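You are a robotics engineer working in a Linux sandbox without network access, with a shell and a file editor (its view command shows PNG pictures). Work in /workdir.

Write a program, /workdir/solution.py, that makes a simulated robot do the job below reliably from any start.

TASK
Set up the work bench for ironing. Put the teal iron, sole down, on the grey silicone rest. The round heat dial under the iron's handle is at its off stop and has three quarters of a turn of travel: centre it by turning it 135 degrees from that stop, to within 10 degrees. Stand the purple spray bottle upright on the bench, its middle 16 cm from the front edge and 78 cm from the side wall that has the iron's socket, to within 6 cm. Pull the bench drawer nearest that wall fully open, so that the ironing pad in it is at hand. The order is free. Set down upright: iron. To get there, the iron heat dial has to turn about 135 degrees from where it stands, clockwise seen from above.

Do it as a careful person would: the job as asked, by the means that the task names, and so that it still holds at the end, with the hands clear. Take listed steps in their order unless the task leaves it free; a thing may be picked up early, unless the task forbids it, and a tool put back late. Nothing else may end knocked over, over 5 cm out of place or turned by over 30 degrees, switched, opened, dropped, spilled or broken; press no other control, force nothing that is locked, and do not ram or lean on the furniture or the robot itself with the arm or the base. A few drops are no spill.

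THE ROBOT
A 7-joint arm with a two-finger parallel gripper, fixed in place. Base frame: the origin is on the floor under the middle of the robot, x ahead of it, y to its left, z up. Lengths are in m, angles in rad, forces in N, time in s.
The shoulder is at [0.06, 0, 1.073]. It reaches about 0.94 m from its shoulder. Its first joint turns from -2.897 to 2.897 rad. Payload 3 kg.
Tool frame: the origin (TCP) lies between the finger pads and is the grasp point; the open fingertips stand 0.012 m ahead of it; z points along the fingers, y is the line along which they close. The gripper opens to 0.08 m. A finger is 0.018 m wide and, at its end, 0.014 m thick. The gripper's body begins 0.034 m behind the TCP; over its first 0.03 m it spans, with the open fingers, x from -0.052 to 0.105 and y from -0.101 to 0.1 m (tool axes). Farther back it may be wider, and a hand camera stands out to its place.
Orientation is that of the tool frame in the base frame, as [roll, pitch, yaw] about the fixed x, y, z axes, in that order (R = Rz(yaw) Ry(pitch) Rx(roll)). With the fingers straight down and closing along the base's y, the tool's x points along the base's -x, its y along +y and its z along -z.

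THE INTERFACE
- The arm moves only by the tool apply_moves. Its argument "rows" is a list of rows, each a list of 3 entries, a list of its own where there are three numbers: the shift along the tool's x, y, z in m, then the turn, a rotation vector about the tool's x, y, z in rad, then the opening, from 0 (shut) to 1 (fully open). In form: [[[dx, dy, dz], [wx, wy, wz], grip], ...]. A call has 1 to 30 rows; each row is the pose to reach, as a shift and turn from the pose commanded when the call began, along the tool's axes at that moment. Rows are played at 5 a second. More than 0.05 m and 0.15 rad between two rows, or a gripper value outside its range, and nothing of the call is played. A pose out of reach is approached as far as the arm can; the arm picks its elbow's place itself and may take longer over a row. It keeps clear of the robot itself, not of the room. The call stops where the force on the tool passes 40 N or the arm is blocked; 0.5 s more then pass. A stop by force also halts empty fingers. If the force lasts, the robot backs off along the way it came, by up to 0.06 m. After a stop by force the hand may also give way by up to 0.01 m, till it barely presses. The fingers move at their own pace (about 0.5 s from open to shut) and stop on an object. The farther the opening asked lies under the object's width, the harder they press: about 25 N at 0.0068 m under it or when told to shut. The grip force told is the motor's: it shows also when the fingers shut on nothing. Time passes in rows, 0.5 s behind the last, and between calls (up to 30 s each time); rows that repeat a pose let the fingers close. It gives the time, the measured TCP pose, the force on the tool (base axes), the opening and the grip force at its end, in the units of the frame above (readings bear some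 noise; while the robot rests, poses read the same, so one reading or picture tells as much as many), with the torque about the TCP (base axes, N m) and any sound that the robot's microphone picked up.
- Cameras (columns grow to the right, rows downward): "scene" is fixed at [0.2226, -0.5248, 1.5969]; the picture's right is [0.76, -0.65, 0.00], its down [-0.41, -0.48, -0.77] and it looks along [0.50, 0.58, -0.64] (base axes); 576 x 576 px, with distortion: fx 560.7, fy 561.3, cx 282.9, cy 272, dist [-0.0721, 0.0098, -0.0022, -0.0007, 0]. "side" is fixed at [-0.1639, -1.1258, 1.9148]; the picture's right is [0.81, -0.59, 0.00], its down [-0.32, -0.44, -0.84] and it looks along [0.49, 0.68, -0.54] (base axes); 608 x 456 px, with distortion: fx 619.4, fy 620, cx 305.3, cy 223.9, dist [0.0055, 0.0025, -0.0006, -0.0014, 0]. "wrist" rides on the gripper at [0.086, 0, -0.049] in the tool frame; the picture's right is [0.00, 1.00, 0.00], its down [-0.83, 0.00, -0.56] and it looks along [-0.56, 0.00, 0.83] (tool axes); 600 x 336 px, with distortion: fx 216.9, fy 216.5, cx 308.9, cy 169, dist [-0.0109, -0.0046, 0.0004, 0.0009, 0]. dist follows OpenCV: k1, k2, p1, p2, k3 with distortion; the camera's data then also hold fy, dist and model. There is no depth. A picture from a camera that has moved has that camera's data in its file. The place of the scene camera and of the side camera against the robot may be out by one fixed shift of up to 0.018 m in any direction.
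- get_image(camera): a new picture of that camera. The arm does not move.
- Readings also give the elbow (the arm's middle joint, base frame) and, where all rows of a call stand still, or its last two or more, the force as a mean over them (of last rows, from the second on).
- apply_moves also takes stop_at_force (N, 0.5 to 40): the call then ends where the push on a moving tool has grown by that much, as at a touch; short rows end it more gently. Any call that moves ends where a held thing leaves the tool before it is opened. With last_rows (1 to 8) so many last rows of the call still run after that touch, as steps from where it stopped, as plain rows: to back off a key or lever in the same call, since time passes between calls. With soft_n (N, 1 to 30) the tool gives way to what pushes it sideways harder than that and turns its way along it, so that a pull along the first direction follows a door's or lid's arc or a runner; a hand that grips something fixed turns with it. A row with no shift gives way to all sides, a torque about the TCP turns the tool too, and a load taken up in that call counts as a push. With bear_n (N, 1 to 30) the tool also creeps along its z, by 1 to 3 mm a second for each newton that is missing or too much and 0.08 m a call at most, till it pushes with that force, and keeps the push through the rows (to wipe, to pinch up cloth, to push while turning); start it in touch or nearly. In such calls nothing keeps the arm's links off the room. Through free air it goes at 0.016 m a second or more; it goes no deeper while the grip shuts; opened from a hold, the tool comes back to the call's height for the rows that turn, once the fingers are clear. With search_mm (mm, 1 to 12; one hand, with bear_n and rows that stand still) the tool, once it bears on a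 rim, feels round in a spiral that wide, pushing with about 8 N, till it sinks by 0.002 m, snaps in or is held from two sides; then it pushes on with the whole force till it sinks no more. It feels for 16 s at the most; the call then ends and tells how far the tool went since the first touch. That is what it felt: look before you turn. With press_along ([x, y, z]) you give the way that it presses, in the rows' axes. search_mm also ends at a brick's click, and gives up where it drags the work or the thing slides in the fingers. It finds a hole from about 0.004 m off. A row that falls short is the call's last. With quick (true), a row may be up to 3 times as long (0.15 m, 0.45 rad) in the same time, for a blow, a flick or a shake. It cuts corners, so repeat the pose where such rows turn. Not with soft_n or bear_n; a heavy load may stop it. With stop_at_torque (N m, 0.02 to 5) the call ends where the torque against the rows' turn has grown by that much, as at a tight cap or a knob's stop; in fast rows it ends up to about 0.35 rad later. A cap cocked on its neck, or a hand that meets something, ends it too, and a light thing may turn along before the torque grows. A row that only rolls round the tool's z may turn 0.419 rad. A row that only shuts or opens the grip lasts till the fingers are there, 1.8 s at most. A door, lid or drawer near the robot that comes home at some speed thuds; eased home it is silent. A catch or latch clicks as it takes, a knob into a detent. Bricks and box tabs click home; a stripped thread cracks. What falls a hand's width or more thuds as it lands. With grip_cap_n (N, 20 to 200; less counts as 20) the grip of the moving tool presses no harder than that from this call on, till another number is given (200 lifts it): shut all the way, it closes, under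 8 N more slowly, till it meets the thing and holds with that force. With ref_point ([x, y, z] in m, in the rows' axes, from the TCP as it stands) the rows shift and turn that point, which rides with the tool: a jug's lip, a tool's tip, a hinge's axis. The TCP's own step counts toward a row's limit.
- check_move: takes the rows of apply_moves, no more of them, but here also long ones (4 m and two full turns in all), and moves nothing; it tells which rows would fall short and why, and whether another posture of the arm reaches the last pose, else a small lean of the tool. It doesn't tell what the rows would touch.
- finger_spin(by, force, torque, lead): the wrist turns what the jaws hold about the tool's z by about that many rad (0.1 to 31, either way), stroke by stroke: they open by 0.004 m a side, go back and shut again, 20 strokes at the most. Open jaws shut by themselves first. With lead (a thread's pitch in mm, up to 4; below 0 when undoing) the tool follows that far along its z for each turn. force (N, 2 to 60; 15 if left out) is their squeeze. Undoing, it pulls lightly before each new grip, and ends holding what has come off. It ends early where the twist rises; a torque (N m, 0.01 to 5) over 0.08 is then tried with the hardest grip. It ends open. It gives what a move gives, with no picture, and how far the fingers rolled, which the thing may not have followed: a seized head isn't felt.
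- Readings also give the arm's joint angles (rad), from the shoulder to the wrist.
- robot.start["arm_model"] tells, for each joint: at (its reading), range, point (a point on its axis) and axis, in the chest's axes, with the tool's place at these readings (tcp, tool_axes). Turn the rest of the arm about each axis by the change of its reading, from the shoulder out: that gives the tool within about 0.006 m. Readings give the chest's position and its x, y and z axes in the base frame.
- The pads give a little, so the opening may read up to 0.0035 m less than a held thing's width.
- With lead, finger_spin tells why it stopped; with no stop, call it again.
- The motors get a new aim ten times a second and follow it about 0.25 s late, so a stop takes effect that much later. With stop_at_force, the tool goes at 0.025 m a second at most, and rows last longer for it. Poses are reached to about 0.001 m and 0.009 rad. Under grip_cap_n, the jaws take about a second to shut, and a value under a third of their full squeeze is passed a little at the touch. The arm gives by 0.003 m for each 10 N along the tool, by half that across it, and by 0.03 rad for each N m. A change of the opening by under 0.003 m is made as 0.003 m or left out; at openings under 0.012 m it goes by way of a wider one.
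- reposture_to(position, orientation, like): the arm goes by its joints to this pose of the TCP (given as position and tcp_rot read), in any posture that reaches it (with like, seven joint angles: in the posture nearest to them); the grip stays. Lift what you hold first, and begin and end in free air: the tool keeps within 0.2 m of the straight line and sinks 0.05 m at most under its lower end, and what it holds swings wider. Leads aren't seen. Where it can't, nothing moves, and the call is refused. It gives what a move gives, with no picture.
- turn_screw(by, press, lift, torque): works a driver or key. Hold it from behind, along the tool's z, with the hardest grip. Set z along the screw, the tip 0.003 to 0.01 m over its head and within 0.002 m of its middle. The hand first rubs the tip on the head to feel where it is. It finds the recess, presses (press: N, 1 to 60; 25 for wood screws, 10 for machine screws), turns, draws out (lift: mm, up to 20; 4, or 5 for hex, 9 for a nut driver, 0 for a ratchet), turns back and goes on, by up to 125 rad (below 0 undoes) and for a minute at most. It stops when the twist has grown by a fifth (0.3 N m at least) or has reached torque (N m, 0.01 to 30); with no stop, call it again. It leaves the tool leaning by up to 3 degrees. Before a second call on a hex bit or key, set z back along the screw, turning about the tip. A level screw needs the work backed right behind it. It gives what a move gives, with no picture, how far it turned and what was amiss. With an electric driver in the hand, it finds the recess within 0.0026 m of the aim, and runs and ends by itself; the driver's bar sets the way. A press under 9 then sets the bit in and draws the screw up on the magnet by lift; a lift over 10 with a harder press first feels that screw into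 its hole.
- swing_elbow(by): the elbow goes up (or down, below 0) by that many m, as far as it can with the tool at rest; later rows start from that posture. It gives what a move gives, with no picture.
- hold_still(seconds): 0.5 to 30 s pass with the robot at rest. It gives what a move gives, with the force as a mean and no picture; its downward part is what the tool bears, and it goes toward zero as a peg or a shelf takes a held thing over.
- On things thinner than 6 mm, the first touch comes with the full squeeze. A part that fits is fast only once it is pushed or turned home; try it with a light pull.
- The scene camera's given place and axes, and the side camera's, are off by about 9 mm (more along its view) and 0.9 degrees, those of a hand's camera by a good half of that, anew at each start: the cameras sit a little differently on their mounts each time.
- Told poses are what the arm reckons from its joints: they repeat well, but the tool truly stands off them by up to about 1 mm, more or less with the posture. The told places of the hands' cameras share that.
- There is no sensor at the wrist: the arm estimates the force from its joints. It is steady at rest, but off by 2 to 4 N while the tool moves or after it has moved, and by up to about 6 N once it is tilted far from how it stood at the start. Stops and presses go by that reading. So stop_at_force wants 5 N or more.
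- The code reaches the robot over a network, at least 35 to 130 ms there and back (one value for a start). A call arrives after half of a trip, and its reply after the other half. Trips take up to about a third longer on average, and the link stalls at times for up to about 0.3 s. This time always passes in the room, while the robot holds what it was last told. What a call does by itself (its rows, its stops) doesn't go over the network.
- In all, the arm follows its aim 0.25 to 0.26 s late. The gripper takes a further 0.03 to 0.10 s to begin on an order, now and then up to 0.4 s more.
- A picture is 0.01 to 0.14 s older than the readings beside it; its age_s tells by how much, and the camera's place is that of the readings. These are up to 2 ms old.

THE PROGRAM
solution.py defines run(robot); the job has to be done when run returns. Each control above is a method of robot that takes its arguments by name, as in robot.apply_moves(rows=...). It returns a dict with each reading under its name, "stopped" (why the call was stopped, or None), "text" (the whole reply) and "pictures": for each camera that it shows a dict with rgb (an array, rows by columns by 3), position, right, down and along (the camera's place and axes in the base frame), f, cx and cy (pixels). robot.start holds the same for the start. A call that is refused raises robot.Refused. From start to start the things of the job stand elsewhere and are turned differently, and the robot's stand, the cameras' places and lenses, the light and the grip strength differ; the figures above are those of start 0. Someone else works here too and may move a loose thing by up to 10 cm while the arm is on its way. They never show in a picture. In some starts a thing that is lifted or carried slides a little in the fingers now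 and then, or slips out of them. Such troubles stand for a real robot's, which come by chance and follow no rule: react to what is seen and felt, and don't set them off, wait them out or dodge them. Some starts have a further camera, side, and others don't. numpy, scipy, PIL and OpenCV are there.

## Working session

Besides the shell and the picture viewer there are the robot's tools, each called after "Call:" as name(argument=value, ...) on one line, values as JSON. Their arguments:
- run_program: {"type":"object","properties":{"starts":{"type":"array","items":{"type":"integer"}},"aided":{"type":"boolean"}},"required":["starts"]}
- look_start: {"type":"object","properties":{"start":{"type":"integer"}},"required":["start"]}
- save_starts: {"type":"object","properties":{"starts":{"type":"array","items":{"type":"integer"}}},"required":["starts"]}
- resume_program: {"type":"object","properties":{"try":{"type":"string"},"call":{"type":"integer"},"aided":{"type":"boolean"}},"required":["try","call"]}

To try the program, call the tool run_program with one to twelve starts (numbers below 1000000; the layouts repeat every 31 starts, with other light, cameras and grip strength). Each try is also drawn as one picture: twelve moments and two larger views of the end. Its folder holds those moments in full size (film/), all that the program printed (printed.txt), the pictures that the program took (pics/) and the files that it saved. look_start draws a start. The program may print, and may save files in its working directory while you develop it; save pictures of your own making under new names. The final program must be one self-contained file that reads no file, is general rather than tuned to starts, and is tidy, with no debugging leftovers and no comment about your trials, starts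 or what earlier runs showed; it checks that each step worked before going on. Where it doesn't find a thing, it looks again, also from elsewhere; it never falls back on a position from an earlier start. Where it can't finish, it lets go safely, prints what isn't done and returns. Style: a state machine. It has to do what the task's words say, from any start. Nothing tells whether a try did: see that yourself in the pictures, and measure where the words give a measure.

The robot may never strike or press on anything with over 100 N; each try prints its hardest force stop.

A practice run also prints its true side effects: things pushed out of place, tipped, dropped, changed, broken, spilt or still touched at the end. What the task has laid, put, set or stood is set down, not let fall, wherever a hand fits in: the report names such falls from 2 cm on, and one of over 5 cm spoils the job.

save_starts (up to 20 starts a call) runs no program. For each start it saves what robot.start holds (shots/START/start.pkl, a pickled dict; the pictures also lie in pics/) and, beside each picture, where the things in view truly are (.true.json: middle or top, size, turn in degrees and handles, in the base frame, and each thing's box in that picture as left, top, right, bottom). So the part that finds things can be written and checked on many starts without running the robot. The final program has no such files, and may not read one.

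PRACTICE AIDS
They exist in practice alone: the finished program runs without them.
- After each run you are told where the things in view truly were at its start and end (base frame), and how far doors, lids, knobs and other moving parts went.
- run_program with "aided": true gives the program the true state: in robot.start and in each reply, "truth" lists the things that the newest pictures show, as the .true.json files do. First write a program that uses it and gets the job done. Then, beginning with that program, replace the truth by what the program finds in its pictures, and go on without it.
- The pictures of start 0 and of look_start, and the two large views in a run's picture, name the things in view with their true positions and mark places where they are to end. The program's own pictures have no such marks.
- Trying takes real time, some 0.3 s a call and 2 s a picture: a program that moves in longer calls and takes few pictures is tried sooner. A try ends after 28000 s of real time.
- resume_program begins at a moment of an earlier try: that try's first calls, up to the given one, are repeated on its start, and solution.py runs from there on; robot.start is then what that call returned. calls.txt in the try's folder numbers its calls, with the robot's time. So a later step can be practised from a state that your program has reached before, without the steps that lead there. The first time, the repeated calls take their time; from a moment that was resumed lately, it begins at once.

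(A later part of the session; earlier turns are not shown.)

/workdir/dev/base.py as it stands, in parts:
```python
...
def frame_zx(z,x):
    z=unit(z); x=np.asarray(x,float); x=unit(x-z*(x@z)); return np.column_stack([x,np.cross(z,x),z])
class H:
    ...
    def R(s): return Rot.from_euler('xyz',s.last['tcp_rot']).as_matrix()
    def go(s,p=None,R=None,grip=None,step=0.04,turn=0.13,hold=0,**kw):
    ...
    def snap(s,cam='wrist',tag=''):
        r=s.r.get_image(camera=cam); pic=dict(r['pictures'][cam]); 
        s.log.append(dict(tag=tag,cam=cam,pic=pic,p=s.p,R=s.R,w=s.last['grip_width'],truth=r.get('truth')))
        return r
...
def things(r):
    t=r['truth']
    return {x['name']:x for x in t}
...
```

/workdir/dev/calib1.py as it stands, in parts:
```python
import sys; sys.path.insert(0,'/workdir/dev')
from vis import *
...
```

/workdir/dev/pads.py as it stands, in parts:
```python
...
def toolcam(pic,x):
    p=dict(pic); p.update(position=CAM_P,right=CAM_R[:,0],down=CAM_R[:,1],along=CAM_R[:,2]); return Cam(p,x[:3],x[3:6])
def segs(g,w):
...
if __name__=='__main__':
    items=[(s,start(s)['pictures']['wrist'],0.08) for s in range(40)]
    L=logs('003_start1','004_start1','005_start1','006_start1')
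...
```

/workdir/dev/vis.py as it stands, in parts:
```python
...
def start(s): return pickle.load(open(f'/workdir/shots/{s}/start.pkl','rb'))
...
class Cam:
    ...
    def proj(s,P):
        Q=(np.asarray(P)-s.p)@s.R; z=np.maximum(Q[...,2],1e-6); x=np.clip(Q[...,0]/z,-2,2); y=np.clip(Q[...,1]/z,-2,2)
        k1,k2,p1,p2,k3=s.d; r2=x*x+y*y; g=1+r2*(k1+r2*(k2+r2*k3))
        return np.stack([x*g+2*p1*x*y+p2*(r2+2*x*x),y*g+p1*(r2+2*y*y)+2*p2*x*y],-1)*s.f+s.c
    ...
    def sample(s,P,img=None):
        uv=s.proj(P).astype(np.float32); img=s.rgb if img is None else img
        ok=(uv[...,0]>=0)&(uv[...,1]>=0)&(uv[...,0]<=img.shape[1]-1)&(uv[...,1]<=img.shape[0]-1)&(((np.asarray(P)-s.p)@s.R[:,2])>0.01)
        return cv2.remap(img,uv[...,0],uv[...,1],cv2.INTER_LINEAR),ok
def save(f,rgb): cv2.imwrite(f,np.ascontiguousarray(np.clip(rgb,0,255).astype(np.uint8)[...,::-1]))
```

View /tmp/m.png

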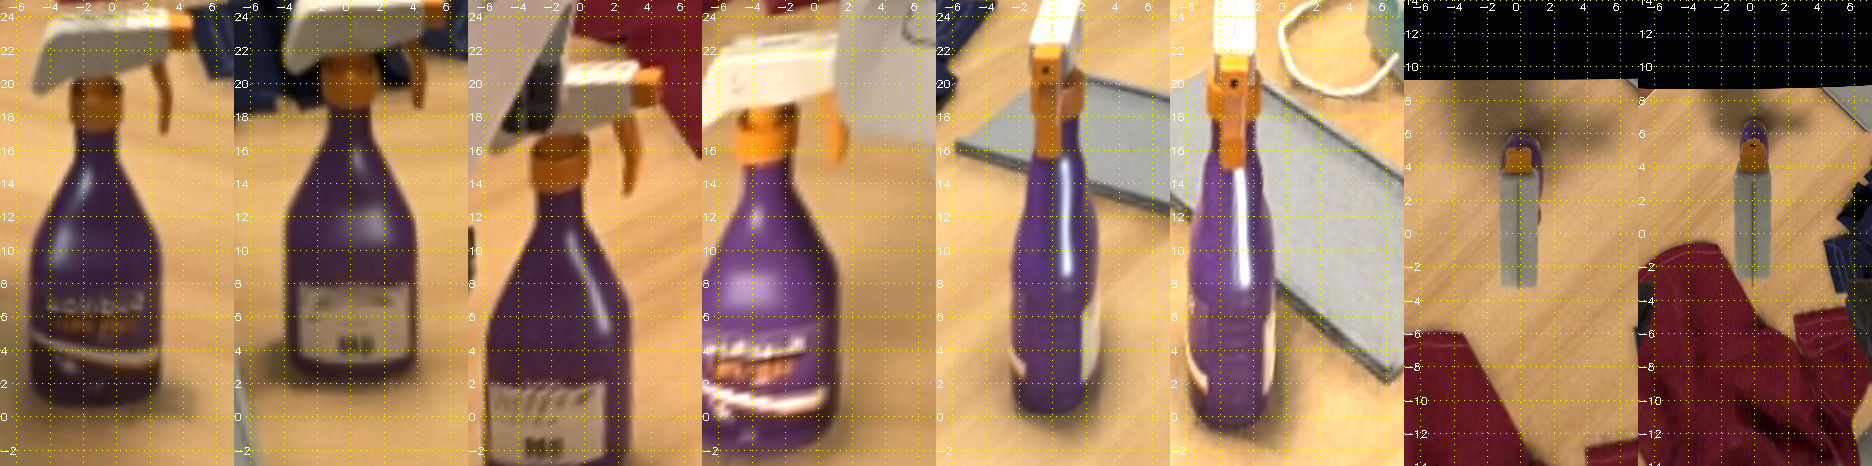

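```bash
cd /workdir; cat > /tmp/a.py <<'E'
import sys; sys.path.insert(0,'/workdir/dev')
from calib1 import *
def rect(c,o,a,b,na,nb,res=0.0007):
    A,B=np.meshgrid(np.arange(*na,res),np.arange(nb[1],nb[0],-res))
    im,ok=c.sample(np.array(o)+A[...,None]*np.array(a)+B[...,None]*np.array(b)); im=np.clip(im*1.3,0,255).astype(np.uint8)
    for t in np.arange(np.ceil(na[0]/0.02)*0.02,na[1],0.02):
        j=int((t-na[0])/res); im[::6,j]=(255,255,0); cv2.putText(im,'%d'%round(t*100),(j-8,10),0,0.35,(255,0,0))
    for t in np.arange(np.ceil(nb[0]/0.02)*0.02,nb[1],0.02):
        i=min(int((nb[1]-t)/res),len(im)-1); im[i,::6]=(255,255,0); cv2.putText(im,'%d'%round(t*100),(0,i+4),0,0.35,(255,0,0))
    return im
C=[]
for s in range(40):
    st=start(s); o=np.array(st['position']); R=Rot.from_euler('xyz',st['tcp_rot']).as_matrix()
    for n,p in st['pictures'].items():
        c=Cam(p); d=o+[0,0,0.06]-c.p; D=np.linalg.norm(d); d=d/D@R
        if n!='wrist' and abs(c.proj(o+[0,0,.06])-c.c).max()<235: C.append((abs(d[1])-0.05*D,abs(d[0])-0.05*D,c,o,R))
for r in ('003','004','006'):
  for l in pickle.load(open(f'runs/{r}_start1/log.pkl','rb')):
    if l['cam']!='wrist':
        c=Cam(l['pic']); o=l['p']; R=l['R']; d=o-c.p; D=np.linalg.norm(d); d=d/D@R; C.append((abs(d[1])-0.05*D,abs(d[0])-0.05*D,c,o,R))
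a=[rect(c,o,R[:,0],-R[:,2],(-.12,.14),(-.04,.28)) for _,_,c,o,R in sorted(C,key=lambda k:-k[0])[:7]]
a+=[rect(c,o,R[:,1],-R[:,2],(-.13,.13),(-.04,.28)) for _,_,c,o,R in sorted(C,key=lambda k:-k[1])[:3]]
print([round(k[0],2) for k in sorted(C,key=lambda k:-k[0])[:7]])
a=[i[:457,:371] for i in a]
save('/tmp/m.png',np.vstack([np.hstack(a[:5]),np.hstack(a[5:])]))
E
python3 /tmp/a.py
```

```text
[np.float64(0.93), np.float64(0.92), np.float64(0.91), np.float64(0.9), np.float64(0.89), np.float64(0.89), np.float64(0.88)]
```

View /tmp/m.png

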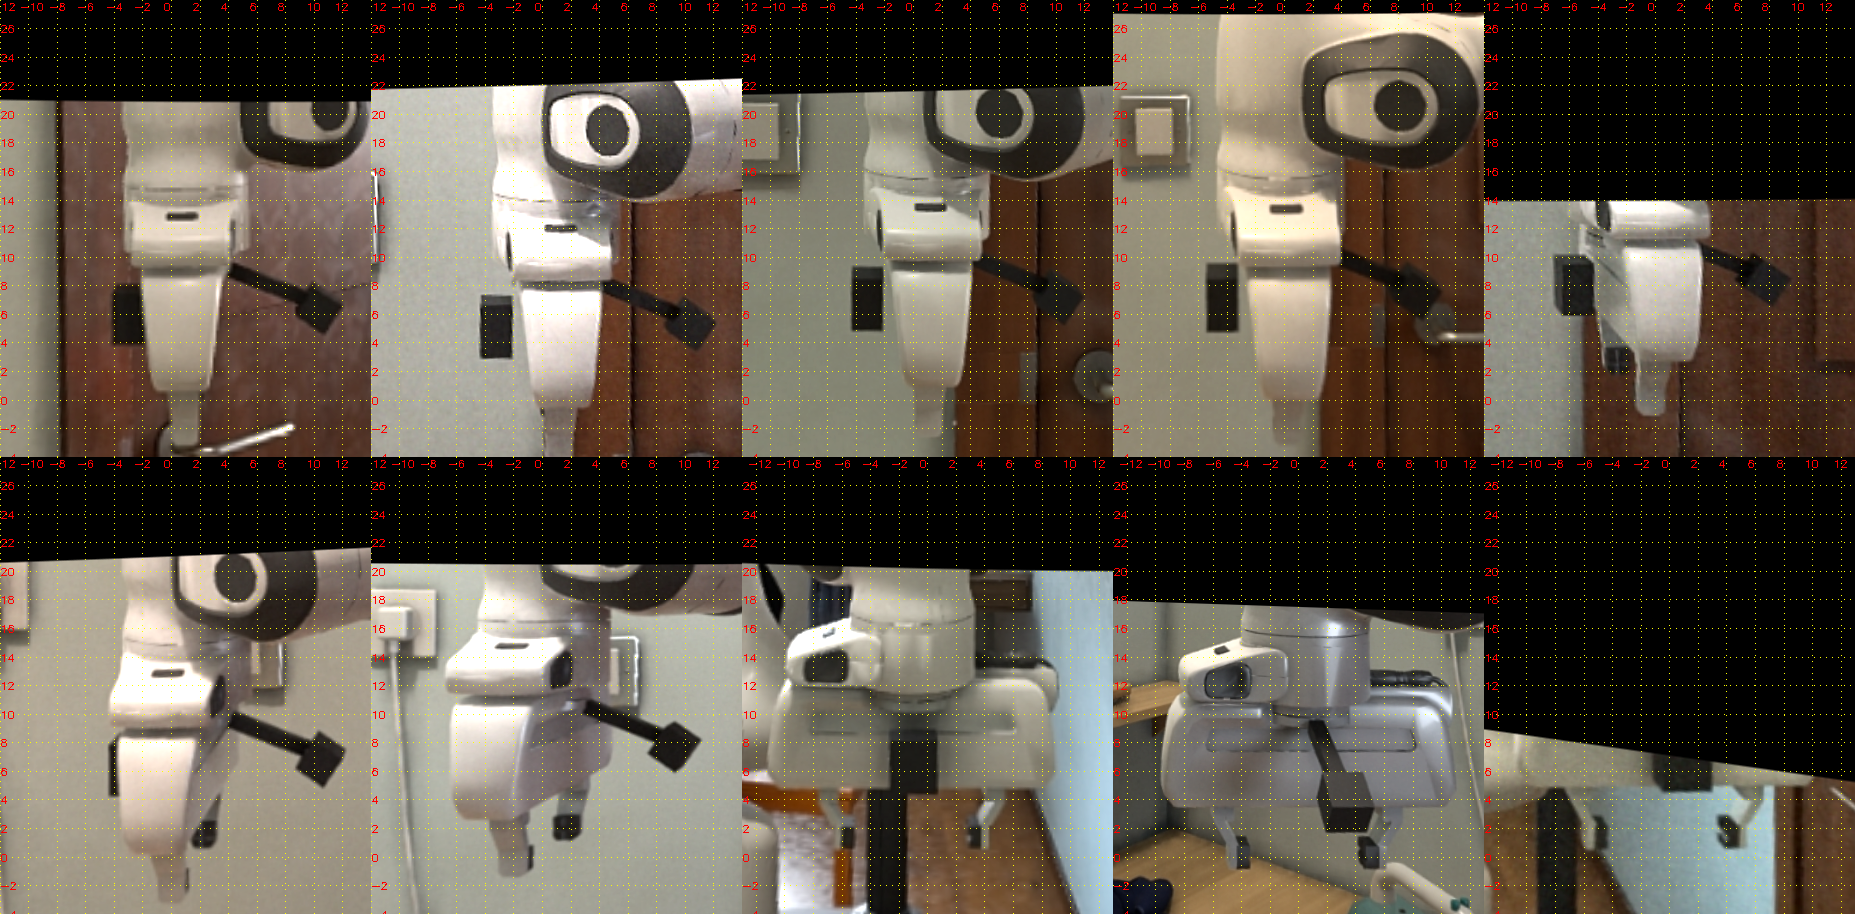

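```bash
cd /workdir; cat dev/base.py > solution.py; cat >> solution.py <<'E'
def dr(r):
    T=things(r); return T['left bench drawer']['now'] if 'left bench drawer' in T else None
def run(robot):
    h=H(robot); d=np.radians
    hp=np.array([0.413,0.333,0.655])
    def ori(phi,psi=0):
        z=np.array([np.cos(phi),0,-np.sin(phi)]); return frame_zx(z*np.cos(psi)+np.array([0,1,0])*np.sin(psi),[0,1,0])
    D=frame_zx([0,0,-1],[-1,0,0])
    h.go([0.36,0.33,1.0],D,hold=1); h.snap()
    h.go([0.33,0.33,0.82],frame_zx([0.3,0,-1],[-1,0,0]),hold=1); h.snap()
    h.go([0.28,0.33,0.85],ori(d(80)),hold=1); h.snap()
    h.go([0.27,0.33,0.74],ori(d(45)),hold=1); h.snap()
    R=ori(d(10)); z=R[:,2]
    h.go(hp-0.1*z,R,grip=0.5,hold=1); h.snap(); h.snap('side')
    h.go(hp-0.02*z,R,hold=1); h.snap()
    r=h.go(hp+0.04*z,R,step=0.003,stop_at_force=8); print('depth',(h.p-hp)); h.snap()
    h.go(hp+0.0*z,R); h.go(grip=0.0,hold=2); h.snap()
    h.go(grip=0.4,hold=2); h.go(hp+0.012*z,R); h.go(grip=0.0,hold=2); h.snap()
    p0=h.p
    for s,phi in ((0.01,10),(0.03,10),(0.08,15),(0.16,25),(0.24,35),(0.31,35)):
        R=ori(d(phi)); r=h.go(hp+[-s,0,0]+0.012*R[:,2],R,step=0.01,turn=0.04); print(s,dr(r),r.get('sound'))
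    h.snap(); h.snap('side'); h.snap('scene')
    r=h.go(h.p+[-0.04,0,0],step=0.003,stop_at_force=12); print(r['text'],dr(r))
    h.go(grip=0.5,hold=2); r=h.go(h.p-0.05*h.R[:,2]); print(dr(r)); r=h.go(h.p+[0.1,0,0.25],ori(d(80)),hold=1); h.snap()
    r=h.go([0.3,0.33,1.0],D,hold=1); h.snap(); h.snap('side'); print(dr(r))
    h.save()
E
cat > /tmp/a.py <<'E'
import sys; sys.path.insert(0,'/workdir/dev')
from vis import *
res=0.002
X,Y=np.meshgrid(np.arange(0.4,-0.45,-res),np.arange(0.4,-0.4,-res),indexing='ij')
out=[]
C=[]
for s in range(40):
    for n,p in start(s)['pictures'].items():
        c=Cam(p); im,ok=c.sample(np.stack([X,Y,0*X+0.74],-1)); 
        if ok.mean()>0.8: C.append((ok.mean()+abs(c.R[2,2]),im))
print(len(C))
for _,im in sorted(C,key=lambda k:-k[0])[:4]:
    im=np.clip(255*(im/255.)**0.55,0,255).astype(np.uint8)
    for i in range(0,425,50): im[i,::6]=(255,255,0); cv2.putText(im,'%.1f'%X[i,0],(0,i+4),0,0.35,(255,0,0))
    for i in range(0,400,50): im[::6,i]=(255,255,0); cv2.putText(im,'%.1f'%Y[0,i],(i-8,10),0,0.35,(255,0,0))
    out.append(im)
save('/tmp/m1.png',np.hstack(out))
E
python3 /tmp/a.py
```

```text
22
```

Call:
run_program(starts=[1], aided=true)

```text
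start 1: the program ran to its end; ended at 29 s after 39 calls; force stops 0; side effects: none; picture: runs/007_start1/film.png
truly, at the start (base frame, m): iron middle [0.7, 0.48, 0.836], turned 90.0 degrees; silicone iron rest middle [0.7, 0.25, 0.766], turned 90.0 degrees; iron heat dial middle [0.7, 0.495, 0.839], turned to 0.0 degrees (shut 0.0, open 270.0); small spray bottle middle [0.661, -0.002, 0.872], turned -46.0 degrees; work bench top [0.88, -0.12, 0.76], turned 90.0 degrees; left bench drawer middle [0.612, 0.333, 0.632], slid to 0.0 (shut 0.0, open 0.33); small spray bottle trigger middle [0.64, 0.02, 0.94], turned to -0.0 degrees (shut 0.0, open 20.0)
truly, at the end (base frame, m): iron middle [0.7, 0.48, 0.836], turned 90.0 degrees; silicone iron rest middle [0.7, 0.25, 0.766], turned 90.0 degrees; iron heat dial middle [0.7, 0.495, 0.839], turned to 0.0 degrees (shut 0.0, open 270.0); small spray bottle middle [0.661, -0.002, 0.872], turned -46.0 degrees; work bench top [0.88, -0.12, 0.76], turned 90.0 degrees; left bench drawer middle [0.612, 0.333, 0.632], slid to 0.0 (shut 0.0, open 0.33); box lid middle [0.66, 0.28, 0.417], turned -90.0 degrees
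truly, parts that move: iron heat dial turns from 0 (shut) to 270 (open) degrees: 0 at the start, 0 to 0 on the way, 0 at the end; left bench drawer slides from 0 (shut) to 330 (open) mm: 0 at the start, 0 to 0 on the way, 0 at the end; small spray bottle trigger turns from 0 (shut) to 20 (open) degrees: -0 at the start, -0 to -0 on the way, -0 at the end; bench light switch rocker turns from -7 (shut) to 7 (open) degrees: 7 at the start, 7 to 7 on the way, 7 at the end; door handle turns from 0 (shut) to 40 (open) degrees: -0 at the start, -0 to -0 on the way, -0 at the end
8.2 q [2.128, 1.724, -0.59, 1.892, 1.967, -0.562, 1.737] None
go t=16.8 err [0. 0. 0.] 0.000 F [-1.0, 1.2, -3.7] w 0.032 0.1 q [2.128, 1.724, -0.59, 1.892, 1.967, -0.562, 1.737] None
go t=17.6 err [-28.9  -1.2  18.7] 0.095 F [-1.4, 1.6, -3.5] w 0.032 0.0 q [2.128, 1.726, -0.592, 1.892, 1.965, -0.56, 1.738] None
go t=18.9 err [0. 0. 0.] 0.000 F [-1.5, 1.6, -3.6] w 0.0 18.0 q [2.128, 1.726, -0.592, 1.892, 1.965, -0.56, 1.738] None
go t=19.8 err [-18.9  -1.2  18.7] 0.095 F [-1.2, 1.7, -3.5] w 0.0 18.0 q [2.128, 1.726, -0.592, 1.892, 1.965, -0.56, 1.738] None
0.01 0.0 None
go t=20.5 err [ 1.1 -1.2 18.7] 0.095 F [-1.4, 1.7, -3.4] w 0.0 18.2 q [2.128, 1.726, -0.592, 1.892, 1.965, -0.56, 1.738] None
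0.03 0.0 None
go t=21.7 err [34.3 -1.2 15.2] 0.008 F [-0.1, 1.6, -2.7] w 0.0 18.5 q [2.152, 1.723, -0.572, 1.88, 2.025, -0.581, 1.695] None
0.08 0.0 None
go t=22.6 err [103.3  -0.7  15.2] 0.150 F [0.9, 1.2, -2.7] w 0.0 17.6 q [2.164, 1.698, -0.555, 1.894, 2.026, -0.581, 1.695] None
0.16 0.0 None
go t=23.4 err [182.3  -1.5  17.1] 0.316 F [-0.2, 1.8, -4.0] w 0.0 18.4 q [2.173, 1.693, -0.553, 1.906, 2.025, -0.571, 1.702] None
0.24 0.0 None
go t=24.2 err [249.8  -1.1  16.9] 0.316 F [0.7, 1.6, -3.7] w 0.0 18.0 q [2.175, 1.688, -0.55, 1.906, 2.028, -0.576, 1.698] None
0.31 0.0 None
go t=25.3 err [39.2 -0.2  0.2] 0.000 F [0.3, 1.0, -3.4] w 0.0 18.4 q [2.175, 1.686, -0.548, 1.906, 2.028, -0.579, 1.698] None
time: 25.3
position: [0.3618, 0.3317, 0.6652]
tcp_rot: [1.866, -0.002, 1.572]
contact_force: [0.3, 1.0, -3.4]
ft_torque: [-0.14, -0.21, -0.25]
grip_width: 0.0
grasp_force: 18.4
joint angles: [2.175, 1.686, -0.548, 1.906, 2.028, -0.579, 1.698]
elbow: [-0.078, 0.276, 0.967]
out of reach, approached as far as the arm can: row 2 (row 2: the arm would meet the robot's body; short by 0.005 m and 0.0 rad)
joints allow a turn about the tool's z of: [0.0, -5.236]
chest position: [-0.0, 0.0001, 1.073]
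chest axes: [[1.0, 0.0, 0.0], [0.0, 1.0, 0.0], [0.0, 0.0, 1.0]] 0.0
go t=26.7 err [0.1 0.  0.1] 0.000 F [0.4, 1.1, -3.7] w 0.04 0.2 q [2.175, 1.686, -0.548, 1.906, 2.028, -0.579, 1.698] None
go t=27.4 err [ 47.8   0.1 -14.5] 0.000 F [0.4, 0.9, -3.5] w 0.04 0.0 q [2.175, 1.686, -0.548, 1.906, 2.028, -0.579, 1.698] None
0.0
go t=28.2 err [-100.     0.  -250.1] 1.101 F [0.5, 1.0, -3.5] w 0.04 0.1 q [2.175, 1.686, -0.548, 1.906, 2.028, -0.579, 1.698] None
go t=29.0 err [  61.9    1.7 -334.7] 1.933 F [0.5, 1.1, -3.6] w 0.04 0.1 q [2.175, 1.686, -0.548, 1.906, 2.028, -0.579, 1.698] None
0.0
```

View /tmp/m1.png

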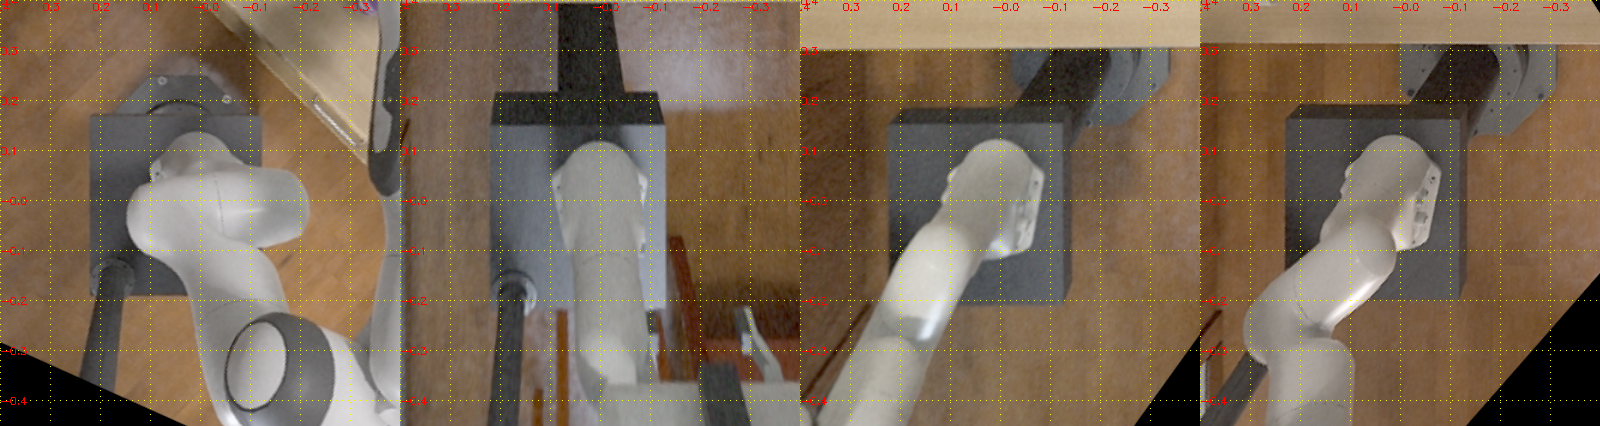

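```bash
cd /workdir; ls; ls dev runs; cat dev/base.py; cat dev/vis.py
```

```text
dev
pics
runs
shots
solution.py
start0
summ.py
dev:
ba.py
base.py
calib1.py
mosaic.py
mount1.npy
pads.py
vis.py

runs:
003_start1
004_start1
005_start1
006_start1
007_start1
import numpy as np, pickle, time
from scipy.spatial.transform import Rotation as Rot
def unit(v):
    v=np.asarray(v,float); return v/np.linalg.norm(v)
def frame_zx(z,x):
    z=unit(z); x=np.asarray(x,float); x=unit(x-z*(x@z)); return np.column_stack([x,np.cross(z,x),z])
class H:
    def __init__(s,robot):
        s.r=robot; s.last=robot.start; s.grip=1.0; s.log=[]
    @property
    def p(s): return np.array(s.last['position'])
    @property
    def R(s): return Rot.from_euler('xyz',s.last['tcp_rot']).as_matrix()
    def go(s,p=None,R=None,grip=None,step=0.04,turn=0.13,hold=0,**kw):
        p0,R0=s.p,s.R
        p=p0 if p is None else np.asarray(p,float); R=R0 if R is None else R
        if grip is not None: s.grip=grip
        d=R0.T@(p-p0); w=Rot.from_matrix(R0.T@R).as_rotvec()
        n=max(1,int(np.ceil(max(np.linalg.norm(d)/step,np.linalg.norm(w)/turn))))
        m=min(n,30-hold)
        rows=[[list(map(float,d*(i/n))),list(map(float,w*(i/n))),s.grip] for i in range(1,m+1)]
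        rows+=[rows[-1]]*hold
        t=time.time()
        s.last=s.r.apply_moves(rows=rows,**kw)
        print('go t=%.1f'%s.last['time'],'err',np.round((s.p-p)*1000,1),'%.3f'%np.linalg.norm(Rot.from_matrix(s.R.T@R).as_rotvec()),'F',s.last['contact_force'],'w',s.last['grip_width'],s.last['grasp_force'],'q',s.last['joint angles'],s.last['stopped'])
        if m<n and not s.last['stopped']: return s.go(p,R,None,step,turn,hold,**kw)
        return s.last
    def snap(s,cam='wrist',tag=''):
        r=s.r.get_image(camera=cam); pic=dict(r['pictures'][cam]); 
        s.log.append(dict(tag=tag,cam=cam,pic=pic,p=s.p,R=s.R,w=s.last['grip_width'],truth=r.get('truth')))
        return r
    def save(s): pickle.dump(s.log,open('log.pkl','wb'))
def things(r):
    t=r['truth']
    return {x['name']:x for x in t}
CAM_P=np.array([0.086,0,-0.049]); 
CAM_R=np.column_stack([[0,1,0],[-0.8269,0,-0.5623],[-0.5623,0,0.8269]])
def view_pose(target,az,el,dist,aim=0.12):
    """camera looks along azimuth az, el below level, at target; camera on upper side"""
    a=np.array([np.cos(az)*np.cos(el),np.sin(az)*np.cos(el),-np.sin(el)])
    e2=el+aim
    al=np.array([np.cos(az)*np.cos(e2),np.sin(az)*np.cos(e2),-np.sin(e2)])
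    return a,al
def look(target,az,el,dist,flip=False,aim=0.15):
    a=np.array([np.cos(az)*np.cos(el),np.sin(az)*np.cos(el),-np.sin(el)])
    e2=el+(aim if not flip else -aim)
    al=np.array([np.cos(az)*np.cos(e2),np.sin(az)*np.cos(e2),-np.sin(e2)])
    right=np.array([np.sin(az),-np.cos(az),0])*(-1 if flip else 1)
    C=np.column_stack([right,np.cross(al,right),al])
    R=C@CAM_R.T
    R=Rot.from_matrix(R).as_matrix()
    return np.asarray(target)-a*dist-R@CAM_P,R
def Rz(a): return Rot.from_euler('z',a).as_matrix()
import numpy as np, cv2, pickle, json, glob, os
from scipy.spatial.transform import Rotation as Rot
def truth(s):
    T={}
    for f in glob.glob(f'/workdir/shots/{s}/pics/*.true.json'):
        for t in json.load(open(f))['things']: T[t['name']]=t
    return T
def start(s): return pickle.load(open(f'/workdir/shots/{s}/start.pkl','rb'))
def bench_frame(s):
    b=truth(s%31)['work bench']; a=np.radians(b['yaw']-90)
    R=Rot.from_euler('z',a).as_matrix()
    return np.array(b['top'])+R@[-0.43,0.72,0],R
class Cam:
    def __init__(s,pic,dp=np.zeros(3),dw=np.zeros(3)):
        s.pic=pic; s.rgb=pic['rgb']; R=np.column_stack([pic['right'],pic['down'],pic['along']])
        R=Rot.from_matrix(R).as_matrix()
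        s.p=np.array(pic['position'])+R@dp; s.R=R@Rot.from_rotvec(dw).as_matrix()
        s.f=np.array([pic['f'],pic.get('fy',pic['f'])]); s.c=np.array([pic['cx'],pic['cy']]); s.d=np.array(pic.get('dist',np.zeros(5)))
    def proj(s,P):
        Q=(np.asarray(P)-s.p)@s.R; z=np.maximum(Q[...,2],1e-6); x=np.clip(Q[...,0]/z,-2,2); y=np.clip(Q[...,1]/z,-2,2)
        k1,k2,p1,p2,k3=s.d; r2=x*x+y*y; g=1+r2*(k1+r2*(k2+r2*k3))
        return np.stack([x*g+2*p1*x*y+p2*(r2+2*x*x),y*g+p1*(r2+2*y*y)+2*p2*x*y],-1)*s.f+s.c
    def ray(s,px):
        K=np.array([[s.f[0],0,s.c[0]],[0,s.f[1],s.c[1]],[0,0,1]])
        n=cv2.undistortPoints(np.asarray(px,float).reshape(-1,1,2),K,s.d).reshape(-1,2)
        return np.c_[n,np.ones(len(n))]@s.R.T
    def sample(s,P,img=None):
        uv=s.proj(P).astype(np.float32); img=s.rgb if img is None else img
        ok=(uv[...,0]>=0)&(uv[...,1]>=0)&(uv[...,0]<=img.shape[1]-1)&(uv[...,1]<=img.shape[0]-1)&(((np.asarray(P)-s.p)@s.R[:,2])>0.01)
        return cv2.remap(img,uv[...,0],uv[...,1],cv2.INTER_LINEAR),ok
def save(f,rgb): cv2.imwrite(f,np.ascontiguousarray(np.clip(rgb,0,255).astype(np.uint8)[...,::-1]))
```

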